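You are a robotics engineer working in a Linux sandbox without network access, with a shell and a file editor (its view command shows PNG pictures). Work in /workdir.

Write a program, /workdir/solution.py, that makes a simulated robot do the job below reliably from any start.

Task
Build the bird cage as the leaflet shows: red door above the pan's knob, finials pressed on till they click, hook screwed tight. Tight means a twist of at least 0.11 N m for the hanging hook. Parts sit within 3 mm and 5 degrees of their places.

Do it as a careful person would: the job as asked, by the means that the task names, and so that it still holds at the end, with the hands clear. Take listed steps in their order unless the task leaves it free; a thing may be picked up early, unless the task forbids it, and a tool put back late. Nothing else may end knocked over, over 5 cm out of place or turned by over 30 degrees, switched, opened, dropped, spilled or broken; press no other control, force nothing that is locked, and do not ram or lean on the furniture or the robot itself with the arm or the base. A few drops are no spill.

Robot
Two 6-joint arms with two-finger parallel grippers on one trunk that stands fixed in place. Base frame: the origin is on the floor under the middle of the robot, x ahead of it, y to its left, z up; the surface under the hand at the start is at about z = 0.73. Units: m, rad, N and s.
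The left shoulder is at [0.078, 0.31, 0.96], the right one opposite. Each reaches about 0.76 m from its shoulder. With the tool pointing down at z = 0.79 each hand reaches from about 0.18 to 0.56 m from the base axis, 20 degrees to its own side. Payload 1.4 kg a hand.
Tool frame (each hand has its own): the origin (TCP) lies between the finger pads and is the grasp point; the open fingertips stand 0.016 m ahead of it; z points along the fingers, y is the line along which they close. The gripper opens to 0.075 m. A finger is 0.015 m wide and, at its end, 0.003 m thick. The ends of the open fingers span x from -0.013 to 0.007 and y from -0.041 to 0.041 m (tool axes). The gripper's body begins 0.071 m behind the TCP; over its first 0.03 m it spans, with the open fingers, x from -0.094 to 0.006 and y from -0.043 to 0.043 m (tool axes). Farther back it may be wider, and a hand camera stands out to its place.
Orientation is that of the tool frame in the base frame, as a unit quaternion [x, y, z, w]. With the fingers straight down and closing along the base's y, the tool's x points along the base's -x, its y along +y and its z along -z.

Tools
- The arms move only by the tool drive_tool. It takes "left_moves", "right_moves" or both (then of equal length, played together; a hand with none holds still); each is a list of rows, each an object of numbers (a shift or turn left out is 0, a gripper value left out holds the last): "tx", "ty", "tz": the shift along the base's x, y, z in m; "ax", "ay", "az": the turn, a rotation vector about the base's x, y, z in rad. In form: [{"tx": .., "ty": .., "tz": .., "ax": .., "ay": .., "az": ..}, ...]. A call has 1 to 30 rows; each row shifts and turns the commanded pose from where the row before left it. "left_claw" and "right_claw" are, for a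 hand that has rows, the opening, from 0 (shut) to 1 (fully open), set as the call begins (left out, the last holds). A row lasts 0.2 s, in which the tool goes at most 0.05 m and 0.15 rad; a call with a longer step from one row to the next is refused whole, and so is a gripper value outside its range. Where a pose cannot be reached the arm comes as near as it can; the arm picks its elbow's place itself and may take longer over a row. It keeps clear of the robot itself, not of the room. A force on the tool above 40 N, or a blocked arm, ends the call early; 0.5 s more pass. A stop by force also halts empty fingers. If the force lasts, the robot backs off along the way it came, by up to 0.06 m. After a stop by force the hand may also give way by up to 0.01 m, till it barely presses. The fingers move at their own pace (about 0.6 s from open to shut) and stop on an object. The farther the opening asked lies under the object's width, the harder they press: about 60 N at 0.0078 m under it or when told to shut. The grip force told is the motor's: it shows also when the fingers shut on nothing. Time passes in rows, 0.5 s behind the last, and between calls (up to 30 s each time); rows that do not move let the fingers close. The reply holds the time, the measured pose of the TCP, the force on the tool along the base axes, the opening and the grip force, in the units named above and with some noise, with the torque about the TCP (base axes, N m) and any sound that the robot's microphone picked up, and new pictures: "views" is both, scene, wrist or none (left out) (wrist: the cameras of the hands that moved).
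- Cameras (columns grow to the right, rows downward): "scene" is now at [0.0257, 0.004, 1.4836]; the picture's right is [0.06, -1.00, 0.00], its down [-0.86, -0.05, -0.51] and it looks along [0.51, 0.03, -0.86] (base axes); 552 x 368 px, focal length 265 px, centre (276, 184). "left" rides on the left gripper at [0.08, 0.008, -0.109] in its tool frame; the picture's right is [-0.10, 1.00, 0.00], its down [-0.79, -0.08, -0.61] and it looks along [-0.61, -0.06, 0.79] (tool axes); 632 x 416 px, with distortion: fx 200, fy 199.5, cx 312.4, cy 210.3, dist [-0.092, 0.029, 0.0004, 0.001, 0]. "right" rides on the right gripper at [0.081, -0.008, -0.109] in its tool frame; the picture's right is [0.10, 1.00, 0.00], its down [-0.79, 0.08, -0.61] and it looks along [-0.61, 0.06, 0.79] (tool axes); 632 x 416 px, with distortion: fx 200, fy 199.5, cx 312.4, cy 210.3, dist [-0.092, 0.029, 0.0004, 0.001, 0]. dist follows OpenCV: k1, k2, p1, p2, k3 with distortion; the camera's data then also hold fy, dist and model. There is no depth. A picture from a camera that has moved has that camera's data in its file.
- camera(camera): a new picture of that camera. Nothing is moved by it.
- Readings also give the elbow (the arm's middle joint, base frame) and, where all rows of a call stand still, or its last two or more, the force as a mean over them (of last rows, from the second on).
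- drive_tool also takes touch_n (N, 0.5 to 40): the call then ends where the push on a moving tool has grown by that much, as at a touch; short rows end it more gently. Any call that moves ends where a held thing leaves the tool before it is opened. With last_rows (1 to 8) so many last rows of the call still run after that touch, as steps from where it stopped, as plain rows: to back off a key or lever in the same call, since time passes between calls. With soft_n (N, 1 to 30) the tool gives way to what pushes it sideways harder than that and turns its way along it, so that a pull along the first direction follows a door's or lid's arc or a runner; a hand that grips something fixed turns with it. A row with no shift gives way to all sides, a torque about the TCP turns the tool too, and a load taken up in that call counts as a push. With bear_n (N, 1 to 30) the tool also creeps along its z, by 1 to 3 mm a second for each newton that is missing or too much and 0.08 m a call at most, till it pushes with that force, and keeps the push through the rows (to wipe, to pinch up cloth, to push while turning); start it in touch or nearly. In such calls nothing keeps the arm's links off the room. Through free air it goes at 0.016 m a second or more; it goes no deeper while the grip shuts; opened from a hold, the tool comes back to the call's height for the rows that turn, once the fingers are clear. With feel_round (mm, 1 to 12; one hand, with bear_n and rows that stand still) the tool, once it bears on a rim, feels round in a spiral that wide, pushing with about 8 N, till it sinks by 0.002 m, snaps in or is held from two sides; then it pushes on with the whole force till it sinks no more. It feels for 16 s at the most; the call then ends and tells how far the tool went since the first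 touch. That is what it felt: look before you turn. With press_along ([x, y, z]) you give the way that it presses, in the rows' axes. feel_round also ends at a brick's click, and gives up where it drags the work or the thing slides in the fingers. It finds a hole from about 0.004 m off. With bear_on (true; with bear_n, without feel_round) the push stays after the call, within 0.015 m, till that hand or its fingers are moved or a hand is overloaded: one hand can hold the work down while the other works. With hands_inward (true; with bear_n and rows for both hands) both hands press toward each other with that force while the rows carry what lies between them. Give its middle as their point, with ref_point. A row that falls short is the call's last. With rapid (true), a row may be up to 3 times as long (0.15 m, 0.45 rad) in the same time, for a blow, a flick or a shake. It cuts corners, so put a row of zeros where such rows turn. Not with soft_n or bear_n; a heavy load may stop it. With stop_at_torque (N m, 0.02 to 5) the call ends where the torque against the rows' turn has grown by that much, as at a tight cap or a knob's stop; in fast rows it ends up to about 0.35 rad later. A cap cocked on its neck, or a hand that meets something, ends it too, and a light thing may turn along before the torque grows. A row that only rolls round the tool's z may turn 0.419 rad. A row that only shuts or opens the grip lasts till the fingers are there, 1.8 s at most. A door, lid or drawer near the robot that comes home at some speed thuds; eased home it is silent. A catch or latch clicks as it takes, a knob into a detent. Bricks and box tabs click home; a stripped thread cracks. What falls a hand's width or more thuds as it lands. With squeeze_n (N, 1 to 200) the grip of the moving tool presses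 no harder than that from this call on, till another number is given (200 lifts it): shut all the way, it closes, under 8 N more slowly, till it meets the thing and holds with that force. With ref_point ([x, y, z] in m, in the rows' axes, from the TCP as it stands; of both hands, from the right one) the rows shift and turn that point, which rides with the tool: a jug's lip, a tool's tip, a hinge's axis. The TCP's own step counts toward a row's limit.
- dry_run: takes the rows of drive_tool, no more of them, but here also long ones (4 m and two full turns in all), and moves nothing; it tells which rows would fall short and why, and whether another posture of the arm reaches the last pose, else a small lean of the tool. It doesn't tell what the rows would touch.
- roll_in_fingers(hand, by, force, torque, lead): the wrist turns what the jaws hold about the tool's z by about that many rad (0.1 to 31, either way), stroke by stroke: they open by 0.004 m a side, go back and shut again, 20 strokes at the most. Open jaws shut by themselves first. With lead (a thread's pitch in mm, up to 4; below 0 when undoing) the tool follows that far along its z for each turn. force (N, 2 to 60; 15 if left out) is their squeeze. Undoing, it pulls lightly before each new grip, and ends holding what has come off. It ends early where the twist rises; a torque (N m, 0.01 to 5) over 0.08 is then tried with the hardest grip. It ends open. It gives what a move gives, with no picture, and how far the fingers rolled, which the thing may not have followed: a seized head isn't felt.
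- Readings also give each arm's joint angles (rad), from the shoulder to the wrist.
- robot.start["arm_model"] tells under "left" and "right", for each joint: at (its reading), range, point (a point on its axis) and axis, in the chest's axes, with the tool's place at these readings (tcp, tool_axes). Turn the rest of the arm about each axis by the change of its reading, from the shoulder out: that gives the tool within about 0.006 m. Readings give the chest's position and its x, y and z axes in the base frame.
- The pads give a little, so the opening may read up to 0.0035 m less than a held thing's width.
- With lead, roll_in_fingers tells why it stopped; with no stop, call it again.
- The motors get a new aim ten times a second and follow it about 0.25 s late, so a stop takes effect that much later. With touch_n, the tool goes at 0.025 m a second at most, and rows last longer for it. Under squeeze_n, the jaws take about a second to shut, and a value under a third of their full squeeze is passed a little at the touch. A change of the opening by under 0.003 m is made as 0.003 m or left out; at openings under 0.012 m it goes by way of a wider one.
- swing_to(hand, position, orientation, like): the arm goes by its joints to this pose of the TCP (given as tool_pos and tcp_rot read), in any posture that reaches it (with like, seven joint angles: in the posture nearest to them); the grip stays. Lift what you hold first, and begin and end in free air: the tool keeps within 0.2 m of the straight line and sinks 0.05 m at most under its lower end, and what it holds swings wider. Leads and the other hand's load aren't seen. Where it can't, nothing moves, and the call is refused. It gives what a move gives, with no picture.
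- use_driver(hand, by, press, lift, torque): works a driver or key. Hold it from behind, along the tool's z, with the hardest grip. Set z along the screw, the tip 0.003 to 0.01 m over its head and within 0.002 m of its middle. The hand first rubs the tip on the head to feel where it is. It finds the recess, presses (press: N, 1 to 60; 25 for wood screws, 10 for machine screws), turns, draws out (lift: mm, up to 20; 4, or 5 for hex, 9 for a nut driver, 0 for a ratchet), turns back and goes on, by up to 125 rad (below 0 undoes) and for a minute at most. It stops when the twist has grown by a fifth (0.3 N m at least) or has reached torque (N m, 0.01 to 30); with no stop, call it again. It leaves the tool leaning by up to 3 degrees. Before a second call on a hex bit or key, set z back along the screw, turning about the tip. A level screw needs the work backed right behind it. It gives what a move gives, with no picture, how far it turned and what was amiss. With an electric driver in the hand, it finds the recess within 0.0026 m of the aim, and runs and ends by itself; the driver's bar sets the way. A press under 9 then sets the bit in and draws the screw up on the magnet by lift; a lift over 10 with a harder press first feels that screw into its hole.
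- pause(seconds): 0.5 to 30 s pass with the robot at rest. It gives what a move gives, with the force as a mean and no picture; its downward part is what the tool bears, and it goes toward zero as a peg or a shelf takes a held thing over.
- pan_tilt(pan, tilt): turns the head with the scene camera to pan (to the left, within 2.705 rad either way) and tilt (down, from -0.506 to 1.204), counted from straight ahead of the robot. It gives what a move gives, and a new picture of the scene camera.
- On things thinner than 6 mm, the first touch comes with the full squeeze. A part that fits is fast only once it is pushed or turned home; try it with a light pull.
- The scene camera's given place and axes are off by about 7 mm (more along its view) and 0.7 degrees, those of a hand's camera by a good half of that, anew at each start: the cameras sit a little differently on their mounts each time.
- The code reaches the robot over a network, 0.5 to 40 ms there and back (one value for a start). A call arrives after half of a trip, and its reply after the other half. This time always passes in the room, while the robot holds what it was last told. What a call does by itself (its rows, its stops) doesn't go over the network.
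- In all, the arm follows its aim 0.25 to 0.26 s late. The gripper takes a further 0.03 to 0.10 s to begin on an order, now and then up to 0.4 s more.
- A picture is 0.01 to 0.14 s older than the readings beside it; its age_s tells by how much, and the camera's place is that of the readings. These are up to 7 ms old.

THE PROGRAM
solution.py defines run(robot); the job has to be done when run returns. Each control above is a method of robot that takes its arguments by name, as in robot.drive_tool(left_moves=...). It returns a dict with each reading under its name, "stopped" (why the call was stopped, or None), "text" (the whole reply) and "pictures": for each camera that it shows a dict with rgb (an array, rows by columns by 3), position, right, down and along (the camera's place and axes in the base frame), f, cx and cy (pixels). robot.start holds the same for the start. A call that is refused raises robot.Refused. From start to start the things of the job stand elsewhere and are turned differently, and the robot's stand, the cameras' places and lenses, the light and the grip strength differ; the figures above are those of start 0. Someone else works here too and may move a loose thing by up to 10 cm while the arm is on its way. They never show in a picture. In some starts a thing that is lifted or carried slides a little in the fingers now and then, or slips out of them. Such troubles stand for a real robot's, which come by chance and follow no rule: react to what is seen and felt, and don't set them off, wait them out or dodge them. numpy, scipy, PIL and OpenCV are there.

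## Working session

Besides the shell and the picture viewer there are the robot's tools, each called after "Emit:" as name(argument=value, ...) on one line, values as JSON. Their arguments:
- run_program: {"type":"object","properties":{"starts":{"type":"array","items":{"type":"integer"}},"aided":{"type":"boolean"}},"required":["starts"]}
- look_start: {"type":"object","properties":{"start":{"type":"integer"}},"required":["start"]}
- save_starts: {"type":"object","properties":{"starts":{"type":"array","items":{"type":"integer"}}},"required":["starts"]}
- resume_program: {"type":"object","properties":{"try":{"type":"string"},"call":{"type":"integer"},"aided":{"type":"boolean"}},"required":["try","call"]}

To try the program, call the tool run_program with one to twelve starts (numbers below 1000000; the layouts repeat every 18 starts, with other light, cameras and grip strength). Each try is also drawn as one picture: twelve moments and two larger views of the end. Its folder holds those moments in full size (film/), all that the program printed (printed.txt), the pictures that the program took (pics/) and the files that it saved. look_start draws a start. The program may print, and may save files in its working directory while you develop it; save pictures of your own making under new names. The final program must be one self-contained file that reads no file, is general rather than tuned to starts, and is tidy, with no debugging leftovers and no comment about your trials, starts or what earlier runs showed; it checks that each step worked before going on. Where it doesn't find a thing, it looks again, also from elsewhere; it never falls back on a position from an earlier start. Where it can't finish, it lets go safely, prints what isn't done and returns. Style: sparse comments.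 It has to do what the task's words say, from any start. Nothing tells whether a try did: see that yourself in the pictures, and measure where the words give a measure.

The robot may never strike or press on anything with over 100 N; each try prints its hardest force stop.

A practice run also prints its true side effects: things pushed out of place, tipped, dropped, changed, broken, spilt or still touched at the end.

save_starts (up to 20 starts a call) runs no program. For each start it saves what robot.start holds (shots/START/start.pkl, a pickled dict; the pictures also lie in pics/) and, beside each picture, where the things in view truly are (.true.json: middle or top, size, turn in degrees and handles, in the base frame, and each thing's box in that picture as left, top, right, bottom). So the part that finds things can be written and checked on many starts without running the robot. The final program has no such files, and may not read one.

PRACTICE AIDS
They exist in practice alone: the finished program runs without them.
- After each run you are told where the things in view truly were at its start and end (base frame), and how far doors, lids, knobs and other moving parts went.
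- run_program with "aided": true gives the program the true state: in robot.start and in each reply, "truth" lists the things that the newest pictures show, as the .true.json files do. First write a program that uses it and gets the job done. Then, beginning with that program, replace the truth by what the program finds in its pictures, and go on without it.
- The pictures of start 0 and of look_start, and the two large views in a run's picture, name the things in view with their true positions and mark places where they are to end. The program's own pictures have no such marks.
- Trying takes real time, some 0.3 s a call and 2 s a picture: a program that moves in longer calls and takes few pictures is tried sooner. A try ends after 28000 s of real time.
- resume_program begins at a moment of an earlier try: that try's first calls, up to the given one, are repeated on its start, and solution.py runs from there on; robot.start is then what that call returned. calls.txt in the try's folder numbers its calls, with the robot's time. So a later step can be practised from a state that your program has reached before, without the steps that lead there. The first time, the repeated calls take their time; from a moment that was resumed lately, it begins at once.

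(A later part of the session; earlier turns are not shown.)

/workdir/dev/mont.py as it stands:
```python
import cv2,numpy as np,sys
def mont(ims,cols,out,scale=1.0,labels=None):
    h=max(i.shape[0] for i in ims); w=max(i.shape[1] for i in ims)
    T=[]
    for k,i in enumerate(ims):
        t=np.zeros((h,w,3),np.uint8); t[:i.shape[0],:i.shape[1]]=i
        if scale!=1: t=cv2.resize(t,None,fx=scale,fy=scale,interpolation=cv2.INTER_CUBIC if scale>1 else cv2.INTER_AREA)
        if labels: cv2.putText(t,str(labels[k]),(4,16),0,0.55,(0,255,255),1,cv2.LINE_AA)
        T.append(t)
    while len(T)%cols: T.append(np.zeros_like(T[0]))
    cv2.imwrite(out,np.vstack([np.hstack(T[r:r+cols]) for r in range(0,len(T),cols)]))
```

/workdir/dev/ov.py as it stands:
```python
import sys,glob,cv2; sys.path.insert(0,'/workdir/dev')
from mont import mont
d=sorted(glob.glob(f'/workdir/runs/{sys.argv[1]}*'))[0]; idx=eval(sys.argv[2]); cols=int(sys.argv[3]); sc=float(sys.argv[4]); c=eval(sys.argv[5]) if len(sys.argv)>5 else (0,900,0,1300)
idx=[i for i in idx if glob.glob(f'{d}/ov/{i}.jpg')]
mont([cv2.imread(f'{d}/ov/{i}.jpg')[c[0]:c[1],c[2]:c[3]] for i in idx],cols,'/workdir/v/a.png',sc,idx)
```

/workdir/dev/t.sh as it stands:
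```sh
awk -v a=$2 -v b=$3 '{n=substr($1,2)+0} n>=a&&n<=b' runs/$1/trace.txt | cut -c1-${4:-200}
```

```bash
cd /workdir; for d in runs/025_*; do echo "== $d: $(grep "RESULT" $d/trace.txt | sed 's/\[[0-9]*\] RESULT //' | cut -c1-60 | tr '\n' ';')"; done; bash dev/t.sh 025_start68 0 200 170 | tail -120
```

```text
== runs/025_start60: cup FAILED the cup cannot be stood up;cup FAILED the cup cannot be stood up;post ok;finial FAILED the finial is not where it was;finial ok;hook ok;perch FAILED no grip takes the perch to its place;
== runs/025_start61: cup ok;cup FAILED the cup cannot be stood up;post ok;finial FAILED the grip on the finial does not take it to its;finial ok;hook FAILED the hook cannot be stood up;perch FAILED no grip takes the perch to its place;
== runs/025_start62: cup ok;cup FAILED no grip takes the cup to its place;post FAILED no grip takes the post to its place;finial FAILED the finial cannot be stood up;finial ok;hook ok;perch FAILED no grip takes the perch to its place;
== runs/025_start63: cup ok;cup FAILED the cup cannot be stood up;post FAILED the post is nowhere to be seen;finial FAILED the finial cannot be stood up;finial ok;hook FAILED no grip takes the hook to its place;perch FAILED no grip takes the perch to its place;
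== runs/025_start64: cup FAILED the cup cannot be stood up;cup ok;post FAILED the post is not where it was;finial ok;finial ok;hook FAILED the hook cannot be stood up;perch FAILED no grip takes the perch to its place;
== runs/025_start65: cup FAILED the cup cannot be stood up;cup ok;post FAILED the post slipped out;finial ok;finial FAILED the finial cannot be stood up;hook ok;perch FAILED no grip takes the perch to its place;
== runs/025_start66: cup ok;cup ok;post ok;finial ok;finial ok;hook ok;perch FAILED no grip takes the perch to its place;
== runs/025_start67: cup ok;cup ok;post ok;finial FAILED the finial cannot be stood up;finial FAILED the finial cannot be stood up;hook ok;perch FAILED no grip takes the perch to its place;
== runs/025_start68: 
== runs/025_start69: cup FAILED the cup cannot be stood up;cup ok;post ok;finial ok;finial FAILED the finial cannot be stood up;hook ok;perch FAILED no grip takes the perch to its place;
== runs/025_start70: cup ok;cup ok;post ok;finial ok;finial ok;hook ok;perch FAILED no grip takes the perch to its place;
== runs/025_start71: cup ok;cup ok;post FAILED no grip takes the post to its place;finial FAILED no grip takes the finial to its place;finial FAILED the finial cannot be stood up;hook FAILED the hook cannot be stood up;perch FAILED no grip takes the perch to its place;
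[52] sure [('short panel', 0), ('short panel', 0)] 89.20686619055658
[52] work pose [   410.      10.     730.3 285000. ] 0.33 0.44 -2.05
[52] fit grate right 0.11 tilt 15 [40.   0.  12.5] 45.0
[53] drive_tool l 19  t 98.5 F [0.0, -0.1, -1.5] w 0.0
[54] drive_tool r 23 {'right_claw': 0.74} t 103.6 F [0.2, -0.8, 0.5] w 55.0
[55] see right inn 13.9 0.96 grate:0.76/896 [ 1.  -0.7  0.   0.  -0.   0. ]
[55] expect grate 896 0.76
[56] drive_tool r 4  t 105.5 F [-0.4, 0.3, 0.4] w 55.0
[57] see right inn 0.7 0.14 grate:0.14/1087 [-0.  -0.1  0.   0.  -0.   0. ]
[58] drive_tool r 5  t 107.5 F [-0.5, 0.4, -0.2] w 55.0
[59] drive_tool r 1 {'squeeze_n': 200, 'right_claw': 0.0} t 108.6 F [-0.7, -0.7, 1.3] w 0.0
[60] drive_tool r 1 {'right_claw': 0.74} t 109.7 F [-0.6, -0.7, -0.5] w 55.7
[61] drive_tool r 6  t 111.5 F [-0.1, -0.2, -0.6] w 55.7
[61] TROUBLE missed the grate
[61] == checkpoint trouble real 188
[62] drive_tool r 23  t 116.6 F [-0.2, 0.0, -1.1] w 55.7
[63] pan_tilt r 0 {'pan': 0.0, 'tilt': 1.05} t 117.7 F [0.1, -0.3, -0.2] w 55.7
[63] see scene inn 1.3 0.07
[63] find dropped grate scene 0.78 [272.6 -93.  728.7] t1 r12 |
[63] see scene inn 0.7 0.03
[63] truth ['floor grate [276, -87, 739] [0.152, 0.116, 0.018]']
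[64] pan_tilt r 0 {'pan': 0.0, 'tilt': 1.05} t 119.7 F [0.7, -0.6, -1.0] w 55.7
[64] sure [('short panel', 0), ('short panel', 0)] 89.20686619055658
[64] work pose [   450.      10.     728.3 277500. ] -0.17 0.43 -2.05
[64] fit grate right 0.12 tilt 15 [-40.    0.   12.5] 45.0
[65] drive_tool r 24 {'right_claw': 0.74} t 128.3 F [0.9, 0.1, 0.6] w 55.7
[66] see right inn 2.3 0.38 grate:0.78/649 [ 0.6  0.7  0.1  0.  -0.   0.6]
[66] expect grate 649 0.78
[67] drive_tool r 4  t 130.0 F [-0.3, -1.0, 0.7] w 55.7
[68] see right inn 2.0 0.23 grate:0.73/735 [-0.1 -0.2  0.1  0.  -0.   0.1]
[69] drive_tool r 5  t 131.9 F [-0.2, -0.6, -0.8] w 55.7
[70] drive_tool r 1 {'squeeze_n': 200, 'right_claw': 0.0} t 133.1 F [0.5, 0.1, 2.3] w 0.0
[71] drive_tool r 1 {'right_claw': 0.74} t 134.2 F [0.2, 0.4, 1.8] w 55.7
[72] drive_tool r 6  t 136.0 F [-1.6, -0.5, -0.5] w 55.7
[72] TROUBLE missed the grate
[72] == checkpoint trouble real 215
[73] drive_tool r 24  t 141.3 F [-0.4, -0.2, 0.0] w 55.7
[74] pan_tilt r 0 {'pan': 0.0, 'tilt': 1.05} t 142.4 F [-0.2, 0.8, -0.5] w 55.7
[74] see scene inn 0.5 0.01
[74] find dropped grate scene 0.79 [271.6 -94.3 728.9] t1 r60 |
[74] see scene inn 0.4 0.02
[74] truth ['floor grate [275, -89, 739] [0.152, 0.116, 0.018]']
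[75] pan_tilt r 0 {'pan': 0.0, 'tilt': 1.05} t 144.4 F [-0.3, 0.4, 0.6] w 55.7
[75] sure [('short panel', 0), ('short panel', 0)] 89.20686619055658
[75] work pose [   450.      10.     728.7 277500. ] 0.07 0.43 -2.05
[75] fit grate right 0.12 tilt 15 [-40.    0.   12.5] 45.0
[76] drive_tool r 23 {'right_claw': 0.74} t 152.6 F [0.4, -0.6, 0.4] w 55.7
[77] see right inn 1.7 0.27 grate:0.80/646 [ 0.2  0.2  0.1  0.  -0.   0.6]
[77] expect grate 646 0.80
[78] drive_tool r 4  t 154.3 F [-0.5, -0.2, 0.3] w 55.7
[79] see right inn 1.6 0.31 grate:0.73/731 [-0.   0.1  0.   0.  -0.   0. ]
[80] drive_tool r 5  t 156.2 F [0.5, 0.7, 0.9] w 55.7
[81] drive_tool r 1 {'squeeze_n': 200, 'right_claw': 0.0} t 157.3 F [-0.7, 0.0, 0.6] w 0.0
[82] drive_tool r 1 {'right_claw': 0.74} t 158.4 F [0.1, 0.0, 0.3] w 55.7
[83] drive_tool r 6  t 160.2 F [-0.1, -0.4, -0.7] w 55.7
[83] TROUBLE missed the grate
[83] == checkpoint trouble real 242
[84] drive_tool r 24  t 165.5 F [-0.4, 0.8, 0.3] w 55.7
[85] pan_tilt r 0 {'pan': 0.0, 'tilt': 1.05} t 166.6 F [1.0, -0.4, 0.7] w 55.7
[85] see scene inn 0.4 0.02
[85] find dropped grate scene 0.79 [271.6 -94.7 729.3] t1 r8 |
[85] see scene inn 0.3 0.01
[85] truth ['floor grate [274, -89, 739] [0.152, 0.116, 0.018]']
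[86] pan_tilt r 0 {'pan': 0.0, 'tilt': 1.05} t 168.6 F [0.4, 1.2, 0.0] w 55.7
[86] sure [('short panel', 0), ('short panel', 0)] 89.20686619055658
[86] work pose [   450.      10.     728.7 277500. ] 0.07 0.43 -2.05
[86] fit grate right 0.12 tilt 15 [-40.    0.   12.5] 45.0
[87] drive_tool r 23 {'right_claw': 0.74} t 177.0 F [0.5, 0.2, 0.6] w 55.7
[88] see right inn 1.3 0.28 grate:0.78/655 [ 0.1  0.9  0.   0.  -0.   0.1]
[88] expect grate 655 0.78
[89] drive_tool r 3  t 178.5 F [-0.1, -0.2, 0.6] w 55.7
[90] see right inn 1.1 0.15 grate:0.71/735 [-0.1 -0.   0.1  0.  -0.   0.1]
[91] drive_tool r 5  t 180.4 F [0.4, 0.1, 0.1] w 55.7
[92] drive_tool r 1 {'squeeze_n': 200, 'right_claw': 0.0} t 181.5 F [0.4, -0.1, 2.5] w 0.0
[93] drive_tool r 1 {'right_claw': 0.74} t 182.7 F [1.0, -0.9, 0.5] w 55.4
[94] drive_tool r 6  t 184.4 F [0.0, -0.2, -0.5] w 55.4
[94] TROUBLE missed the grate
[94] == checkpoint trouble real 274
[95] drive_tool r 23  t 189.6 F [1.0, 0.7, 0.2] w 55.4
[96] pan_tilt r 0 {'pan': 0.0, 'tilt': 1.05} t 190.6 F [-0.1, -0.3, -0.8] w 55.4
[96] see scene inn 0.2 0.01
[96] find dropped grate scene 0.80 [268.6 -97.1 729.4] t1 r35 |
[96] see scene inn 0.2 0.01
[96] truth ['floor grate [271, -92, 739] [0.152, 0.116, 0.018]']
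[97] pan_tilt r 0 {'pan': 0.0, 'tilt': 1.05} t 192.6 F [-0.6, -0.8, 0.1] w 55.4
[97] sure [('short panel', 0), ('short panel', 0)] 89.20686619055658
[97] work pose [   440.      20.     728.9 277500. ] 0.21 0.43 -2.05
[97] fit grate right 0.12 tilt 15 [-40.    0.   12.5] 45.0
[98] drive_tool r 23 {'right_claw': 0.74} t 200.9 F [0.5, 0.4, 0.5] w 55.4
[99] see right inn 1.0 0.17 grate:0.78/651 [ 0.3  0.8  0.   0.  -0.   0.4]
[99] expect grate 651 0.78
[100] drive_tool r 4  t 202.6 F [0.2, -0.5, -0.5] w 55.4
[101] see right inn 1.1 0.15 grate:0.73/733 [-0.1  0.   0.1  0.  -0.   0.1]
[102] drive_tool r 5  t 204.5 F [0.9, -0.1, 0.3] w 55.4
[103] drive_tool r 1 {'squeeze_n': 200, 'right_claw': 0.0} t 205.7 F [0.4, -0.5, 3.3] w 0.0
[104] drive_tool r 1 {'right_claw': 0.74} t 206.8 F [-0.6, -0.6, -0.2] w 55.8
[105] drive_tool r 6  t 208.6 F [0.7, 0.7, -0.4] w 55.8
[105] TROUBLE missed the grate
[105] == checkpoint trouble real 302
[105] Traceback (most recent call last):
  File "solution.py", line 9, in run
    exec(open('/workdir/dev/exp.py').read(),globals()); return experiment(job)
                                                               ~~~~~~~~~~^^^^^
  File "<string>", line 11, in experiment
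  File "/workdir/dev/core.py", line 2747, in attempt
    return step()
  File "/workdir/dev/core.py", line 2383, in bring_base_near
    self.park(self.fetch(grate, self.targets(GRATE, SEATS[GRATE][0], wider.pose(other))).hand)
              ~~~~~~~~~~^^^^^^^^^^^^^^^^^^^^^^^^^^^^^^^^^^^^^^^^^^^^^^^^^^^^^^^^^^^^^^^^
  File "/workdir/dev/core.py", line 1880, in fetch
    self.pick_up(thing, self.first_grip(thing, targets, **options))
    ~~~~~~~~~~~~^^^^^^^^^^^^^^^^^^^^^^^^^^^^^^^^^^^^^^^^^^^^^^^^^^^
  File "<string>", line 5, in pu
  File "/workdir/dev/core.py", line 1984, in pick_up
    self.take(thing, choice)
    ~~~~~~~~~^^^^^^^^^^^^^^^
  File "/workdir/dev/core.py", line 2013, in take
    raise Trouble(f'missed the {thing.kind.name}')
core.Trouble: missed the grate
```

```bash
cd /workdir; python3 dev/ov.py 025_start68 "[55,57,63,66,68,74]" 3 1.0; cat src/b_parts.py | sed -n 60,215p
```

```text
    walls = [(s * 73, s * 74, -71, 69, 0, 15.6) for s in SIGNS] + [(-74, 74, 68, 69, 0, 15.6), (-74, 74, -71, 69, 0, 2.4)]
    return Kind('pan', tray + box(*board, WOOD) + box(*knob, BRASS), walls + [board, knob], 1, mass=0.15)


def make_grate():
    solids = boxes([(-67.3, 67.3, 13.1 * i - 1.8, 13.1 * i + 1.8, 0.5, 4.6) for i in range(-3, 4)], CANE)
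    for s in SIGNS:
        solids += boxes([(s * 67.3, s * 76.2, -58.2, 58.2, 0, 5.5), (-67.3, 67.3, s * 50.5, s * 58.2, 0, 5.5)], CANE)
        solids += lathe([(20.7, 7), (20.7, 16), (16.8, 16), (16.8, 7)], WOOD, (40 * s, 0), closed=False)
    discs = [solid for s in SIGNS for solid in lathe([(20.5, 4.6), (20.5, 7)], CANE, (40 * s, 0))]
    return Kind('grate', solids, [(-76, 76, -58, 58, 0, 5.5)] + [drum(20.7, 5, 16, 40 * s) for s in SIGNS], 2, discs, 0.05)


def make_cup():
    profile = [(15.5, 0), (17.2, 20), (17.5, 24.3), (18, 30), (16.5, 30), (14, 2)]
    return Kind('cup', lathe(profile, [CHINA, BLUE, CHINA, CHINA, CHINA], n=24), [drum(18, 0, 30)], 0)


def make_post():
    solids = boxes([(-6, 6, -6, 6, 31.8, 171.3), (-5.9, 5.9, -5.9, 5.9, 0, 31.8)], WOOD)
    solids += boxes([(a * 3.8, a * 10.7, b * 3.8, b * 10.7, 31.8, 171.3) for a in SIGNS for b in SIGNS], WOOD)
    solids += lathe([(3.9, 171.3), (3.9, 188.8), (2, 193)], CANE, n=14)
    return Kind('post', solids, [(-10.7, 10.7, -10.7, 10.7, 32, 171), (-6, 6, -6, 6, 0, 32), drum(4, 171, 193)], 4, mass=0.04)


def make_panel(name, half, bars, pitch, extra=(), blocks=(), turns=2):
    frame = [(s * (half - 9.9), s * half, -2.9, 2.9, 0, 139) for s in SIGNS]
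    frame += [(9.9 - half, half - 9.9, -2.9, 2.9, a, b) for a, b in ((0, 14.3), (78.6, 86), (125.6, 139))]
    rods = [solid for i in range(bars) for solid in
            lathe([(1.6, 14.3), (1.6, 125.6)], CANE, ((i - (bars - 1) / 2) * pitch, 0), n=4)]
    return Kind(name, boxes(frame, CANE) + list(extra), [(-half, half, -2.9, 2.9, 0, 139)] + list(blocks), turns, rods, 0.04)


def make_short():
    cradles = [(x + a, x + b, 2.9, 14.7, z0, z1) for x in (-28, 28)
               for a, b, z0, z1 in ((-8.6, 8.6, 78.4, 86.4), (-8.6, -6, 86.4, 95.5), (6, 8.6, 86.4, 95.5))]
    return make_panel('short panel', 63.5, 8, 12, boxes(cradles, WOOD), cradles, 1)


def make_door():
    frame = [(s * 25, s * 30, -2.6, 2.6, 15, 72) for s in SIGNS] + [(-25, 25, -2.6, 2.6, a, a + 5) for a in (15, 67)]
    return make_panel('door panel', 83.5, 11, 12.3, boxes(frame, RED))


def make_roof():
    solids = box(-103, 103, -83, 83, 0, 8.2, WOOD) + loft([rect(-72.3, 72.3, -60, 60, 8.2), rect(-10, 10, -8, 8, 32.5)], CANE)
    solids += lathe([(13.9, 30), (13.9, 46.8)], WOOD) + lathe([(2.4, 46.8), (2.4, 57.5)], BRASS, n=10)
    for x in (-90, 90):
        for y in (-70, 70):
            solids += lathe([(4.6, 8.2), (4.6, 8.3)], ANY, (x, y), n=12)
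    steps = [(-x, x, -0.83 * x, 0.83 * x, 8, z) for x, z in ((62, 15), (45, 22), (28, 28))]
    return Kind('roof', solids, [(-103, 103, -83, 83, 0, 8.2), drum(13.9, 28, 46.8), drum(2.5, 47, 58)] + steps, 2, mass=0.2)


def make_hook():
    arc = [(13.8 * np.cos(a), 0, 42.1 + 13.8 * np.sin(a)) for a in np.radians(np.linspace(-50, 180, 9))]
    wire = [(0, 0, 19.6), (0, 0, 26.3)] + arc
    solids = placed(lathe([(12.7, 0), (12.7, 15), (3, 19.6)], BRASS, n=8), rz(22.5))
    solids += [solid for a, b in zip(wire, wire[1:]) for solid in rod(a, b, 2.1, BRASS)]
    return Kind('hook', solids, [drum(12, 0, 17), (-16, 16, -2, 2, 28, 58), drum(3, 17, 28)], 1)


def make_holder(name, blocks, turns=2):
    return Kind(name, boxes(blocks, SLATE), blocks, turns)


BASE, PAN, GRATE, CUP, POST, ROOF, HOOK = (make() for make in (make_base, make_pan, make_grate, make_cup, make_post, make_roof, make_hook))
SHORT, DOOR, LONG = make_short(), make_door(), make_panel('plain panel', 83.5, 11, 12.3)
PERCH = Kind('perch', placed(lathe([(4.9, -86), (4.9, 86)], BEECH, n=16), ry(90)), [(-86, 86, -4.9, 4.9, -4.9, 4.9)], 2)
FINIAL = Kind('finial', lathe([(8.9, 0), (8.9, 13.2), (4.2, 16.7), (8.3, 20.5), (6.3, 25.6), (3.7, 28.1), (1, 30)], IVORY, n=16),
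              [drum(8.9, 0, 30)], 0)
CAGE = make_holder('cage', [(-103, 103, -83, 83, 0, 207)])
BLOCK = make_holder('post block', [(-100.3, 100.3, -27, 27, 0, 37.4)])
STRIP = make_holder('strip', [(-110, 110, -24.8, 24.8, 0, 7)], 1)
REST = make_holder('perch rest', [(-59.4, 59.4, -32.2, 32.2, 0, 4.8)] + [
    (s * 54.8, s * 59.4, a, b, 4.8, 20.2) for s in SIGNS for a, b in ((-32.2, -25.5), (-14.5, 14.5), (25.5, 32.2))])
RACK = make_holder('rack', [(-85, 85, -100.4, 100.4, 0, 7.5)] + [
    (-85, 85, y + s * 3.9, y + s * 12.7, 7.5, 31) for y in 52.2 * np.arange(-1.5, 2) for s in SIGNS], 1)


def at(x, y, z, yaw=0):
    return pose(rz(yaw), np.multiply((x, y, z), MM))


def spread(x, y, z, roll, pitch, yaw):
    """Standard deviations given in mm and degrees."""
    return np.r_[np.multiply((x, y, z), MM), np.radians((roll, pitch, yaw))]


# How a dropped part can come to rest, if not just upright
FALLEN = {CUP: [rz(0), ry(85), ry(180)], FINIAL: [rz(0), ry(90)], POST: [ry(90)],
          HOOK: [rz(0)] + [ry(90) @ rz(roll) for roll in (-85, -45, 45, 85)]}


def resting(kind, R):
    """Pose of a part that is turned by R and lies on the ground, with its middle over the origin."""
    low, high = bounds(kind.mesh.quads.reshape(-1, 3) @ R.T)
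    return pose(R, -np.r_[(low[:2] + high[:2]) / 2, low[2]])


def settled(kind, X):
    """The pose of rest on the ground that is nearest to X."""
    change = min((tilt_of(R) - tilt_of(X) for R in FALLEN.get(kind, [EYE])), key=abs)
    R = rot(np.radians(change) * unit(np.cross(UP, X[:3, 2]))) @ X[:3, :3]
    return moved(resting(kind, R), (X - resting(kind, X[:3, :3]))[:3, 3] * (1, 1, 0))


# What stands in each holder, and how loosely
CONTENTS = {
    BLOCK: [(POST, at(x, 0, 5.8), spread(0.7, 0.7, 0.4, 0.7, 0.7, 5)) for x in (-78, -26, 26, 78)],
    RACK: [(kind, at(0, 52.2 * (i - 1.5), 7.7), spread(3, 0.6, 0.3, 1.5, 0.2, 0.4)) for i, kind in enumerate((SHORT, SHORT, LONG, DOOR))],
    REST: [(PERCH, at(0, y, 20.6), spread(3, 0.7, 0.5, 0.01, 0.3, 0.5)) for y in (-20, 20)],
    STRIP: [(FINIAL, at(x, 0, 7), spread(3, 3, 0.3, 0.3, 0.3, 0.01)) for x in (-88, -46, -4, 38)]
    + [(HOOK, at(86, 0, 7, -90), spread(3, 3, 0.3, 0.3, 0.3, 15))],
}


# ---------------------------------------------------------------- the hand (tool frame, mm)

# Sections of a finger: z, from x, to x, thickness, share of that thickness at the back
FINGER_SECTIONS = ((-51.3, -47.6, 7.1, 23.3, 0.3), (-11.7, -26.8, 6.8, 7.3, 0.4), (12, -9.2, 7.5, 2.4, 0.7), (15.9, -4, 6.2, 2.5, 0.7))
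FINGER_RINGS = np.array([[(a, 0.6, z), (b, 0.6, z), (b, 0.6 + t, z), (a, 0.6 + k * t, z)] for z, a, b, t, k in FINGER_SECTIONS])
OPEN_WIDTH = 0.075


def make_finger(side):
    rings = FINGER_RINGS if side > 0 else FINGER_RINGS[:, ::-1] * (1, -1, 1)
    triangles = [([q[0], q[i], q[i + 1], q[i + 1]], s) for q, s in loft(rings, BLACK)[0] for i in (1, 2)]
    return Mesh([triangles], box(-60, 13, 0, side * 25, -73, -49, BLACK))


FINGER_MESHES = [make_finger(s) for s in SIGNS]
PALM_MESH = Mesh([], boxes([(-94, 8, -46, 46, -84, -70), (-50, 12, -24, 24, -75, -57)], BLACK)
                 + lathe([(33, -200), (33, -80)], BLACK, (-44.5, 0), n=10))
LINK_MESH = Mesh([], lathe([(55, -40), (55, 290)], ANY, n=8))


def pad_points(width):
    """Points (m) close together on the inner faces of the fingers."""
    z, a, b = np.array(FINGER_SECTIONS)[:, :3].T
    spans = [(np.interp(h, z, a), np.interp(h, z, b), h) for h in np.arange(-51, 0, 7)]
    return np.array([(x, s * (width / MM / 2 + 0.6), h) for low, high, h in spans for x in np.linspace(low, high, 7) for s in SIGNS]) * MM


@cache
def hand_balls(width):
    """Centres and radii (m) of balls that cover the hand."""
    rings = [a + (b - a) * t for a, b, n in zip(FINGER_RINGS, FINGER_RINGS[1:], (3, 3, 1)) for t in np.arange(n) / n]
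    rings += [FINGER_RINGS[-1], np.array([(-58, 0.6, -66), (13, 0.6, -66), (13, 24, -66), (-58, 18, -66)])]
    skin = [r[i] + (r[j] - r[i]) * t for r in rings for i, j in ((0, 1), (3, 2)) for t in np.linspace(0, 1, 2 + int((r[1, 0] - r[0, 0]) / 14))]
    skin = np.c_[np.array(skin) + (0, width / MM / 2, 0), np.zeros(len(skin))]
    balls = [(x, y, -80, 10) for x in np.linspace(-85, 0, 5) for y in np.linspace(-36, 36, 5)]
    balls += [(x, y, -68, 10) for x in (-42, -20, 2) for y in (-14, 14)]
    balls += [(-44.5, 0, z, 36) for z in (-112, -140, -168)]
    balls += [(84, 0, -114, 22)] + [(x, 0, -132 + 0.2 * x, 12) for x in (0, 20, 40, 60)]
    return np.r_[skin, skin * (1, -1, 1, 1), balls] * MM
```

View /workdir/v/a.png

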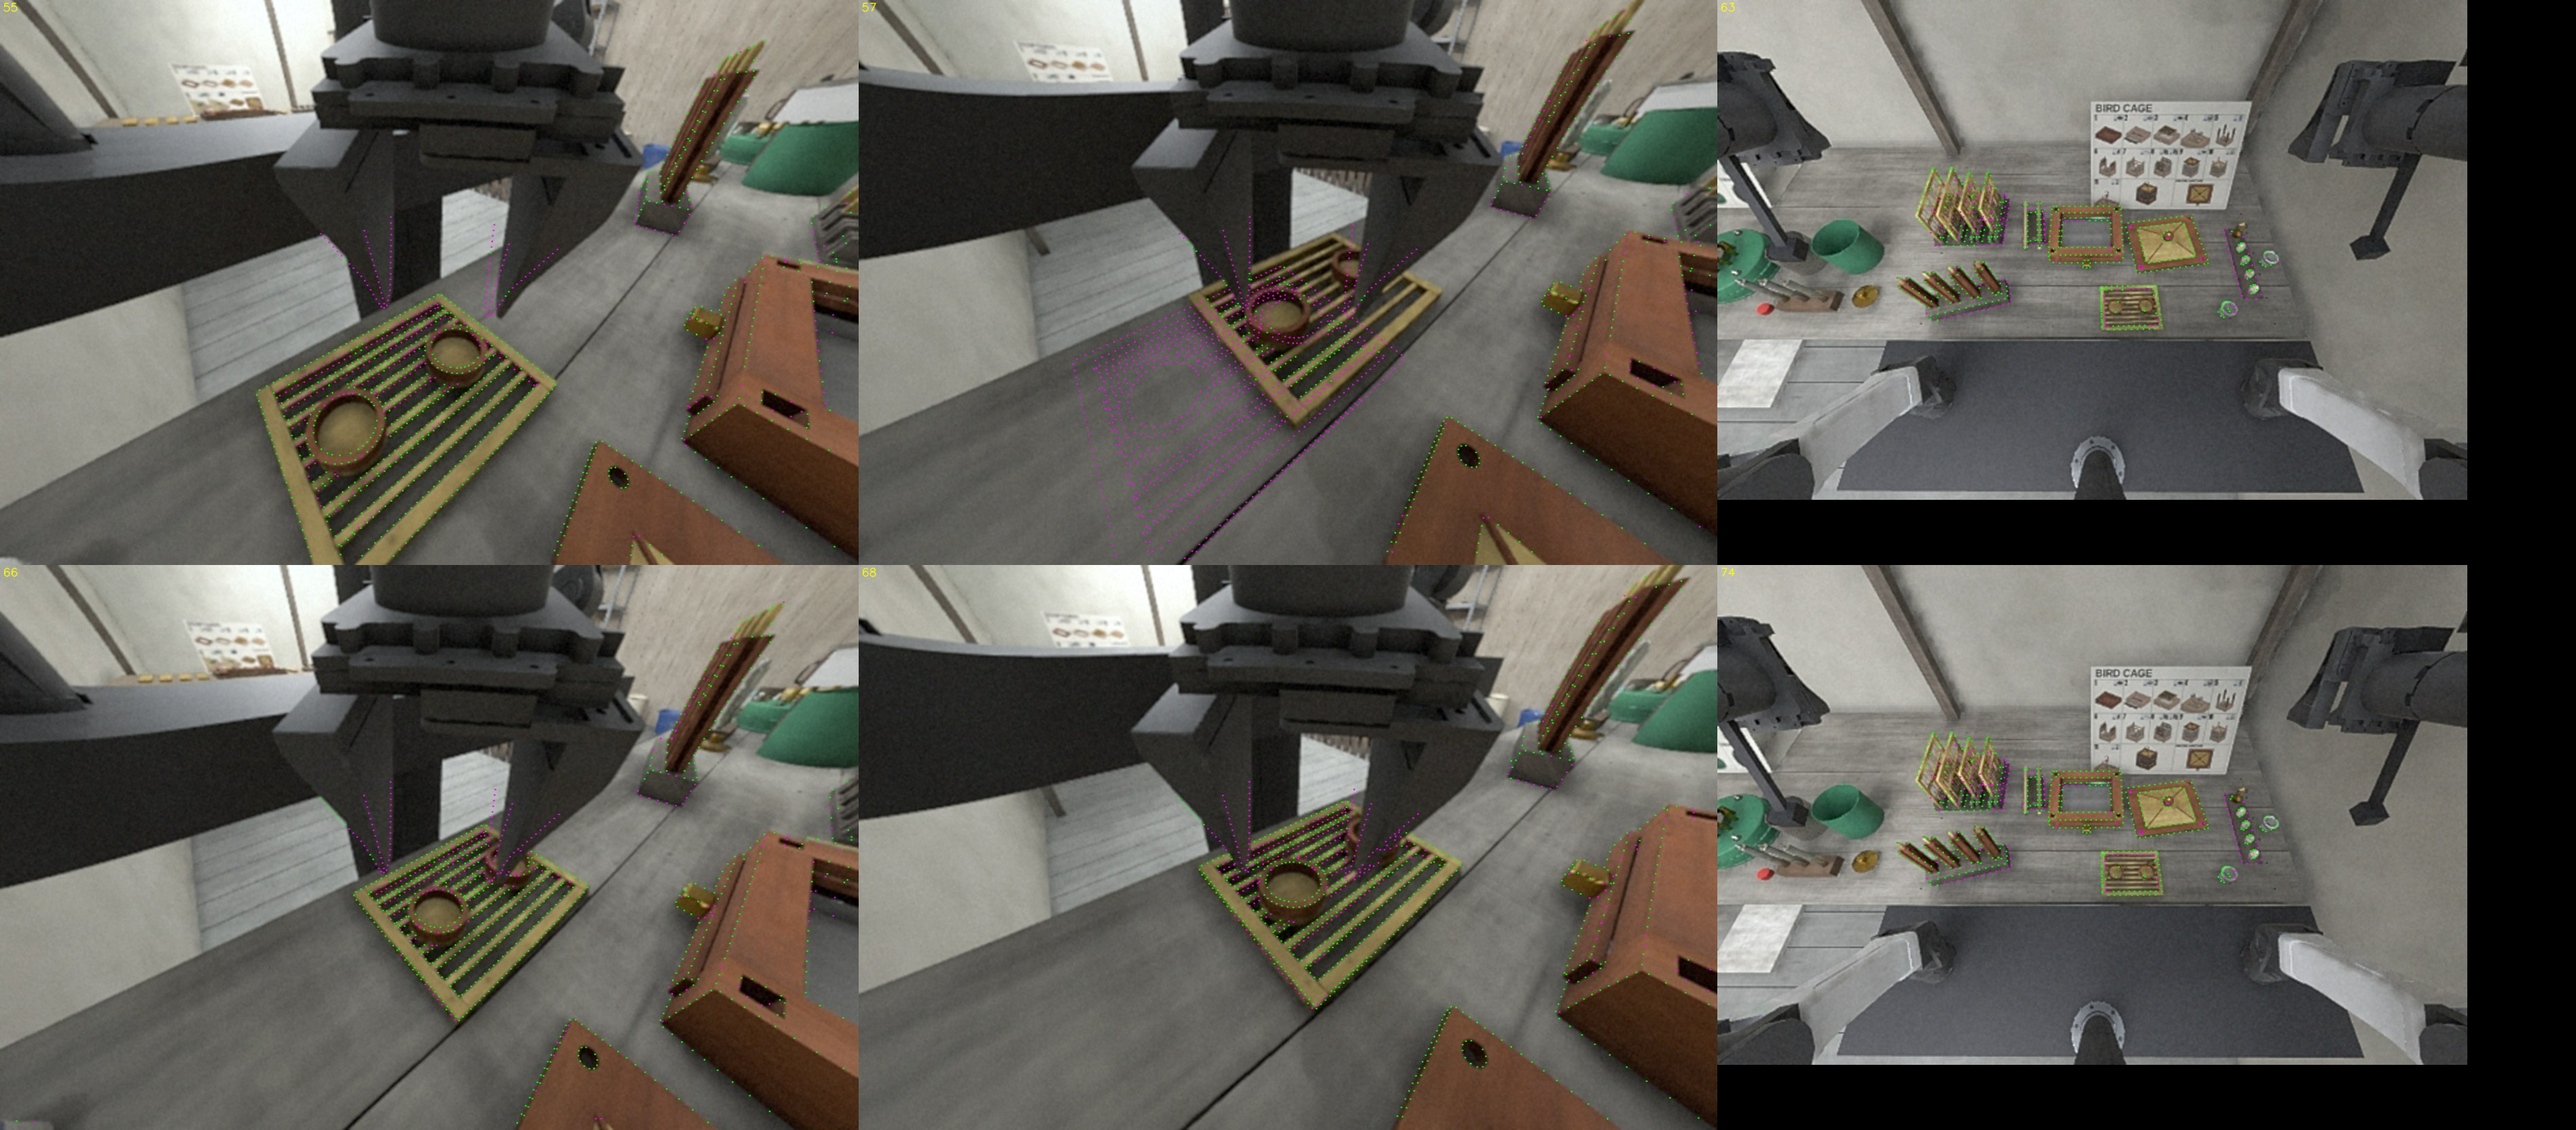

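```bash
cd /workdir; cat src/e_world.py src/h_hand.py
```

```text
# ---------------------------------------------------------------- what is known about the scene

TABLE_Z = 0.73


class Thing:
    """A pose relative to a parent; its uncertainty sits in the world's covariance."""

    def __init__(self, world, kind, parent, local, sd):
        self.world, self.kind, self.parent, self.local = world, kind, parent, local
        self.slots = world.enlist(self, sd)
        self.points, self.fit = 0, 0.0
        self.seated = self.astray = self.sought = False
        self.home, self.votes, self.turned = None, {}, 0

    @property
    def pose(self):
        return self.local if self.parent is None else self.parent.pose @ self.local

    @property
    def in_hand(self):
        return isinstance(self.parent, Linkage)

    def jacobian(self):
        J = np.zeros((6, len(self.world.cov))) if self.parent is None else adjoint(inv(self.local)) @ self.parent.jacobian()
        J[:, self.slots] += np.eye(6)
        return J

    def nudge(self, step):
        self.local = self.local @ twist(step)

    def rides_on(self, other):
        return self is other or (isinstance(self.parent, Thing) and self.parent.rides_on(other)) or self.parent is other


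class Linkage:
    """Where a hand truly is: each joint has an unknown offset, gain, sag and a small wandering error."""

    WANDER = 0.003

    def __init__(self, world, start, side):
        self.world, self.side, self.chain = world, side, Chain(start, side)
        sag = (0, 0.002, 0.003, 0.01, 0.01, 0.01)
        self.slots = world.enlist(self, np.r_[np.full(6, 0.035), np.full(6, 0.012), sag, np.full(6, self.WANDER)])
        self.errors = np.zeros((4, 6))
        self.q, self.width = None, OPEN_WIDTH
        self.load = 0.0

    def read(self, reply):
        q = self.chain.joints(reply[self.side + '_joint angles'])
        T = self.chain.tool(q)
        J = T[:3, :3] @ self.chain.jacobian(q)[:3]
        q = q + J.T @ np.linalg.solve(J @ J.T + 0.02 * np.eye(3), reply[self.side + '_tool_pos'] - T[:3, 3])
        if self.q is not None:
            kept = np.exp(-np.linalg.norm(q - self.q) / 1.2)
            wander, cov = self.slots[18:], self.world.cov
            self.errors[3] *= kept
            cov[wander] *= kept
            cov[:, wander] *= kept
            cov[wander, wander] += (1 - kept ** 2) * self.WANDER ** 2
        self.q, self.width = q, reply[self.side + '_gripper_width']

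    def terms(self, q):
        return np.array([np.ones(6), q - (0, 0.4, 1.8, 0.4, 0, 0), self.chain.gravity(q, self.load), np.ones(6)])

    def true_joints(self, q):
        return q + (self.terms(q) * self.errors).sum(0)

    def bias(self, Q):
        """Quick estimate of the errors at many postures."""
        return self.true_joints(self.q) - self.q + (Q - self.q) * self.errors[1]

    def reach(self, T):
        """Readings at which the tool is about at these poses."""
        Q = self.chain.solve(T)
        return Q - self.bias(Q)

    def aim(self, T):
        q = self.reach(T)
        return q + self.chain.solve(T) - self.true_joints(q)

    @property
    def pose(self):
        return self.chain.tool(self.true_joints(self.q))

    def jacobian(self):
        J = np.zeros((6, len(self.world.cov)))
        J[:, self.slots] = np.tile(self.chain.jacobian(self.true_joints(self.q)), 4) * self.terms(self.q).ravel()
        return J

    def nudge(self, step):
        self.errors += step.reshape(4, 6)

    def bodies(self):
        T, points, _ = self.chain.frames(self.true_joints(self.q))
        fingers = [(mesh, T @ shift(0, s * self.width / 2, 0)) for mesh, s in zip(FINGER_MESHES, SIGNS)]
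        links = [(LINK_MESH, pose(Rotation.align_vectors([b - a], [UP])[0].as_matrix(), a)) for a, b in zip(points[1:3], points[2:4])]
        return fingers + [(PALM_MESH, T)] + links


class World:
    """One Kalman filter over the arms, the cameras and the things, fed by edges in the pictures."""

    def __init__(self, start):
        self.cov, self.nodes, self.things, self.fences = np.zeros((0, 0)), [], [], []
        self.berth = 0.0
        self.table = Thing(self, None, None, shift(0, 0, TABLE_Z), spread(0, 0, 4, 0.1, 0.1, 0))
        self.head = Thing(self, None, None, EYE, np.zeros(6))
        self.cameras = {'scene': Thing(self, None, self.head, EYE, spread(5, 5, 8, 0.6, 0.6, 0.6))}
        self.arms = {side: Linkage(self, start, side) for side in ('left', 'right')}
        for side, arm in self.arms.items():
            arm.read(start)
            mount = inv(arm.pose) @ Picture(side, start['pictures'][side]).read
            self.cameras[side] = Thing(self, None, arm, mount, spread(2.5, 2.5, 4.2, 0.4, 0.4, 0.4))

    def enlist(self, node, sd):
        n = len(self.cov)
        self.cov = np.pad(self.cov, (0, len(sd)))
        self.cov[n:, n:] = np.diag(np.square(sd))
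        self.nodes.append(node)
        return np.arange(n, n + len(sd))

    def add(self, kind, parent, local, sd):
        self.things.append(Thing(self, kind, parent, local, sd))
        return self.things[-1]

    def of_kind(self, *kinds):
        return [t for t in self.things if t.kind in kinds]

    def nudge(self, step):
        for node in self.nodes:
            node.nudge(step[node.slots])

    def relative(self, thing, other):
        """Pose of a thing in another's frame, and its Jacobian as a twist in the thing's own frame."""
        M = inv(other.pose) @ thing.pose
        return M, thing.jacobian() - adjoint(inv(M)) @ other.jacobian()

    def attach(self, thing, parent):
        thing.local, J = self.relative(thing, parent)
        thing.parent = parent
        self.cov[thing.slots] = J @ self.cov
        self.cov[:, thing.slots] = self.cov @ J.T

    def reframe(self, thing, change):
        """Gives a thing a new frame, such as one turned round, without changing what is known."""
        A = adjoint(inv(change))
        thing.local = thing.local @ change
        self.cov[thing.slots] = A @ self.cov[thing.slots]
        self.cov[:, thing.slots] = self.cov[:, thing.slots] @ A.T

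    def put(self, thing, parent, local, sd):
        thing.parent, thing.local = parent, local
        self.cov[thing.slots] = self.cov[:, thing.slots] = 0
        self.shake(thing, sd)

    def shake(self, thing, sd, about=EYE):
        root = adjoint(about) * sd
        self.cov[np.ix_(thing.slots, thing.slots)] += root @ root.T

    def measure(self, H, residual, sd):
        K = self.cov @ H.T @ np.linalg.inv(H @ self.cov @ H.T + np.diag(np.square(sd)))
        self.nudge(K @ residual)
        self.cov -= K @ H @ self.cov

    def tie(self, thing, other, wanted, sd, about=EYE):
        """Takes as known, within sd at the frame 'about' on the thing, that it has this pose in the other's frame."""
        M, J = self.relative(thing, other)
        self.measure(adjoint(inv(about)) @ J, untwist(inv(M @ about) @ wanted @ about), sd)

    def doubt(self, thing, other, about=EYE):
        H = adjoint(inv(about)) @ self.relative(thing, other)[1]
        return np.sqrt(np.maximum(np.diag(H @ self.cov @ H.T), 0))

    def camera_pose(self, pic):
        if pic.camera == 'scene':
            self.head.local = pic.read
        return self.cameras[pic.camera].pose

    def bodies(self, pic):
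        """Everything that may show in a picture: the things, then the fingers beside the camera, then the rest."""
        arms = sorted(self.arms.values(), key=lambda arm: arm.side != pic.camera)
        view = inv(self.camera_pose(pic))
        found = [(t.kind.mesh, t.pose) for t in self.things] + arms[0].bodies() + arms[1].bodies()
        return [(mesh, view @ M) for mesh, M in found]

    def outline(self, pic, spacing, only=None):
        """Edge points, and for each body the Jacobian of its twist in the camera's frame."""
        camera, n = self.cameras[pic.camera], len(self.things)
        nodes = self.things + ([] if pic.camera == 'scene' else [camera.parent] * 2)
        wanted = range(len(nodes)) if only is None else [self.things.index(t) for t in only]
        outline = Outline(pic, self.bodies(pic), wanted, spacing)
        outline.usable = (outline.body < n) | outline.step
        shown, outline.slot = np.unique(outline.body, return_inverse=True)
        outline.nodes = [nodes[k] for k in shown]
        view, moved = inv(camera.pose), camera.jacobian()
        outline.frames = [view @ node.pose for node in outline.nodes]
        outline.H = np.array([adjoint(M) @ node.jacobian() - moved for node, M in zip(outline.nodes, outline.frames)])
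        return outline

    def match(self, pic, done, spacing, search):
        """One round of fitting. 'done' is the correction made so far from this picture; the new total is returned."""
        o = self.outline(pic, spacing)
        if len(o.uv) < 20:
            return done, None
        H = o.H.reshape(-1, len(self.cov))
        S = H @ self.cov @ H.T
        for k, M in enumerate(o.frames):
            flaw = adjoint(M) * spread(0.25, 0.25, 0.25, 0.1, 0.1, 0.1)
            S[6 * k:6 * k + 6, 6 * k:6 * k + 6] += flaw @ flaw.T
        root = np.linalg.cholesky(S + 1e-12 * np.eye(len(S)))
        A = np.zeros((len(o.uv), len(S)))
        for k in range(len(o.nodes)):
            A[o.slot == k] = o.gain[o.slot == k] @ root[6 * k:6 * k + 6]
        z = np.linalg.solve(root, H @ done)
        reach = np.percentile(np.linalg.norm(A, axis=1), 90)
        o.scan(np.clip(3 * reach + 3, 6, 60) if search else 6)
        o.offset += (A @ z)[:, None]
        if search and reach > 1.5:
            z = o.search(A, 1000 if reach < 5 else 5000)
        else:
            z = o.settle(A, z, (2.5, 2, 1.5, 1.2, 1))
        gain = self.cov @ np.linalg.solve(root, H).T
        self.nudge(gain @ z - done)
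        weight = o.pull(A @ z, 1.0)[1]
        o.information, o.state_gain = (A.T * weight / 2.0 ** 2) @ A, gain
        o.agreement = o.agree(A @ z)
        return gain @ z, o

    def see(self, pic, watch=()):
        """Updates all poses from a picture. Watched things may have been knocked or may have slipped."""
        done, o = self.match(pic, np.zeros(len(self.cov)), 6, True)
        for thing in watch:
            done = self.follow(pic, thing, done)
        for _ in range(4):
            before = done
            done, o = self.match(pic, done, 3.5, False)
            if o is None or np.abs((o.gain * (o.H @ (done - before))[o.slot]).sum(1)).max() < 2:
                break
        for thing in self.things:
            thing.points, thing.fit = 0, 0.0
        if o is None:
            return
        eye = np.eye(len(o.information))
        self.cov -= o.state_gain @ (eye - np.linalg.inv(eye + o.information)) @ o.state_gain.T
        self.cov = (self.cov + self.cov.T) / 2
        for k, node in enumerate(o.nodes):
            if isinstance(node, Thing):
                node.points, node.fit = (o.slot == k).sum(), o.agreement[o.slot == k].mean()

    def try_out(self, pic, thing, root):
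        """Which of a thing's edge points are found where it is, and which at the best place within a spread; the step to there."""
        o = self.outline(pic, 4, [t for t in self.things if t.rides_on(thing)])
        if len(o.uv) < 25:
            return np.zeros(1), np.zeros(1), np.zeros(6)
        A = o.gain @ adjoint(inv(self.camera_pose(pic)) @ thing.pose) @ root
        o.scan(np.clip(3 * np.linalg.norm(A, axis=1).max(), 6, 40))
        z = o.search(A, 1500)
        return o.agree(0 * A[:, 0]), o.agree(A @ z), root @ z

    def follow(self, pic, thing, done):
        """Tests whether a thing sits markedly better a little way off, and if so moves it there."""
        if thing.in_hand:
            about, sd = pose(None, inv(thing.local)[:3, 3]), spread(2.5, 2.5, 3, 4, 4, 4)
        elif thing.parent.kind is BASE and thing.kind is not PAN:
            about, sd = EYE, spread(3, 3, 6, 2, 2, 3)
        else:
            about, sd = pose(thing.pose[:3, :3].T), spread(6, 6, 1, 0.7, 0.7, 4)
        still, moved, step = self.try_out(pic, thing, adjoint(about) * sd)
        done = done.copy()
        loose = thing.in_hand and room_for(apply(thing.pose, thing.kind.points), self.things, thing) > 0
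        if loose and still.mean() < 0.8 and len(still) > 40 and self.follow_slide(pic, thing, moved):
            done[thing.slots] = 0
        elif moved.mean() > still.mean() + 0.08 + 0.8 / np.sqrt(len(moved)):
            self.shake(thing, sd, about)
            thing.nudge(step)
            done[thing.slots] += step
        return done

    def follow_slide(self, pic, thing, nearby):
        """The same for a held thing that may have sunk and swung a long way between the pads."""
        before, down = thing.local, unit(thing.parent.pose[2, :3] * (-1, 0, -1))
        sd, found = spread(4, 0.7, 4, 0.7, 3.5, 0.7), []
        for drop, swing in product(range(0, 29, 7), range(-16, 17, 8)):
            thing.local = pose(ry(swing), drop * MM * down) @ before
            _, agree, step = self.try_out(pic, thing, adjoint(inv(before)) * sd)
            found.append(((agree - 0.5).sum() - 0.1 * (drop + abs(swing)), agree.mean(), thing.local @ twist(step)))
        votes, share, local = max(found, key=lambda f: f[0])
        change = untwist(local @ inv(before))
        slid = (share > 0.65 and votes > (nearby - 0.5).sum() + 0.7 * np.sqrt(len(nearby))
                and (change[:3] @ down > 0.005 or abs(change[4]) > np.radians(5)))
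        if slid: log('slide', thing.kind.name, pic.camera, len(nearby), '%.2f %.1f -> %.2f %.1f' % (nearby.mean(), (nearby - 0.5).sum(), share, votes), mmdeg(change))
        thing.local = local if slid else before
        if slid:
            self.shake(thing, sd, inv(local))
        return slid


# ---------------------------------------------------------------- moving a hand

ROW_KEYS = ('tx', 'ty', 'tz', 'ax', 'ay', 'az')
DEADBAND = np.array([2.6, 4.7, 3.8, 2.7, 4.0, 3.0]) * 1e-3


class Trouble(Exception):
    """A step has not worked."""


def row(shift=(0, 0, 0), turn=(0, 0, 0)):
    return dict(zip(ROW_KEYS, map(float, np.r_[shift, turn])))


def row_between(A, B):
    return row(B[:3, 3] - A[:3, 3], rotvec(B[:3, :3] @ A[:3, :3].T))


def steps_between(A, B, step, turn):
    return 1 + int(max(np.linalg.norm(B[:3, 3] - A[:3, 3]) / step, np.linalg.norm(rotvec(B[:3, :3] @ A[:3, :3].T)) / turn))


class Rig:
    """The robot and the world as it is known."""

    def __init__(self, robot):
        self.robot, self.world = robot, World(robot.start)
        self.reply, self.heard = robot.start, ''

    def call(self, name, **arguments):
        try:
            self.reply = getattr(self.robot, name)(**arguments)
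        except self.robot.Refused as refusal:
            raise Trouble(f'{name} was refused: {refusal}')
        self.heard += self.reply['text']
        for side, arm in self.world.arms.items():
            if side + '_joint angles' in self.reply:
                arm.read(self.reply)
        return self.reply

    def picture(self, camera):
        return Picture(camera, self.call('camera', camera=camera)['pictures'][camera])


class Hand:
    def __init__(self, rig, side):
        self.rig, self.side, self.world = rig, side, rig.world
        self.arm = self.world.arms[side]
        self.goal, self.lead, self.strain = self.arm.q.copy(), np.zeros(6), np.zeros(6)
        self.force, self.torque = np.zeros((2, 3))
        self.picture = self.held = self.choice = None
        self.grip_width = 0.0

    @property
    def pose(self):
        return self.arm.pose

    @property
    def aimed(self):
        return self.arm.chain.tool(self.arm.true_joints(self.goal))

    def drive(self, rows, width=None, **options):
        """Plays rows; True if they ran to their end."""
        if width is not None:
            options[self.side + '_claw'] = float(np.clip(width / OPEN_WIDTH, 0, 1))
        for k in range(0, len(rows), 30):
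            reply = self.rig.call('drive_tool', **{self.side + '_moves': rows[k:k + 30]}, views='none', **options)
            self.force, self.torque = (np.array(reply[self.side + key]) for key in ('_force', '_torque'))
            if self.held and self.arm.width < min(self.grip_width, self.choice.grips.width) - 0.003:
                self.lose()
            if 'would meet' in reply['text']:
                self.goal, self.world.berth = self.arm.q.copy(), self.world.berth + 0.012
                raise Trouble(f'the {self.side} arm came too near the robot')
            if reply['stopped'] or 'out of reach' in reply['text']:
                return False
        return True

    def shut(self, squeeze=200):
        self.drive([row()], width=0, squeeze_n=squeeze)
        self.grip_width = self.arm.width

    def open(self, width):
        self.held, self.arm.load = None, 0.0
        self.drive([row()], width=width)

    def lose(self):
        thing, self.held, self.arm.load = self.held, None, 0.0
        self.goal, self.strain = self.arm.q.copy(), np.zeros(6)
        self.world.attach(thing, self.world.table)
        thing.astray = True
        raise Trouble(f'the {thing.kind.name} slipped out')

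    def follow(self, Q, pauses=(), trust=1.0, push=None, **options):
        """Goes through postures, each a row apart. The command leads each joint by its friction.

        'trust' is the share of the remaining error that is put down to the arm and not to a touch.
        'push' are joint torques to build up on the way."""
        goal, lead, command, rows = self.goal, self.lead, self.goal + self.lead + self.strain, []
        strain = np.zeros(6) if push is None else push / STIFFNESS
        Q = list(Q) + [Q[-1]] * int(np.abs(strain - self.strain).max() / 0.03 + 1 - len(Q))
        for k, (q, bent) in enumerate(zip(Q, np.linspace(self.strain, strain, len(Q) + 1)[1:])):
            goal, lead = q, np.clip(lead + 4 * (q - goal), -DEADBAND, DEADBAND)
            before, command = command, goal + lead + bent
            rows += [row_between(*self.arm.chain.tool([before, command]))] + [row()] * (k in pauses)
        done = self.drive(rows + [row()], **options)
        self.goal, self.lead, self.strain = goal + (trust if done else 1) * (self.arm.q - goal), lead, strain * done
        return done

    def go(self, goal, width=None, skip=()):
        """Travels to a posture along a clear path."""
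        space = Space(self.world, self.arm, max(self.arm.width, width or 0), skip)
        corners = space.path(self.arm.q, goal) if joint_room(goal) > 0 else None
        if corners is None:
            raise Trouble(f'no clear way for the {self.side} hand')
        Q, pauses = [], []
        for a, b in zip([self.goal] + corners, corners):
            fine = self.arm.chain.tool(np.linspace(a, b, 9))
            count = max(np.abs(b - a).max() / 0.16, np.linalg.norm(np.diff(fine[:, :3, 3], axis=0), axis=1).max() * 8 / 0.036,
                        max(np.linalg.norm(rotvec(A[:3, :3].T @ B[:3, :3])) for A, B in zip(fine, fine[1:])) * 8 / 0.12)
            Q += list(np.linspace(a, b, int(count) + 2)[1:])
            pauses.append(len(Q) - 1)
        if not self.follow(Q, pauses, width=width):
            raise Trouble(f'the {self.side} hand was stopped on its way')

    def travel(self, T, **options):
        self.go(self.arm.aim(T), **options)

    def line(self, *goals, step=0.015, turn=0.08, force=None, point=(0, 0, 0), trust=0.4, **options):
        """Moves the tool on straight lines through some poses, and ends pushing with a force at a point of it."""
        Q = []
        for A, B in zip((self.aimed,) + goals, goals):
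            count = steps_between(A, B, step, min(turn, 10 * step))
            Q += [self.arm.aim(between(A, B, (k + 1) / count)) for k in range(count)]
        if joint_room(np.array(Q)).min() < -0.005:
            raise Trouble(f'out of reach for the {self.side} hand')
        if force is None:
            return self.follow(Q, trust=trust, **options)
        return self.follow(Q, trust=0, push=self.arm.chain.torques(Q[-1], force, point), **options)

    def look(self, *watch):
        self.picture = self.rig.picture(self.side)
        self.world.see(self.picture, watch)
```

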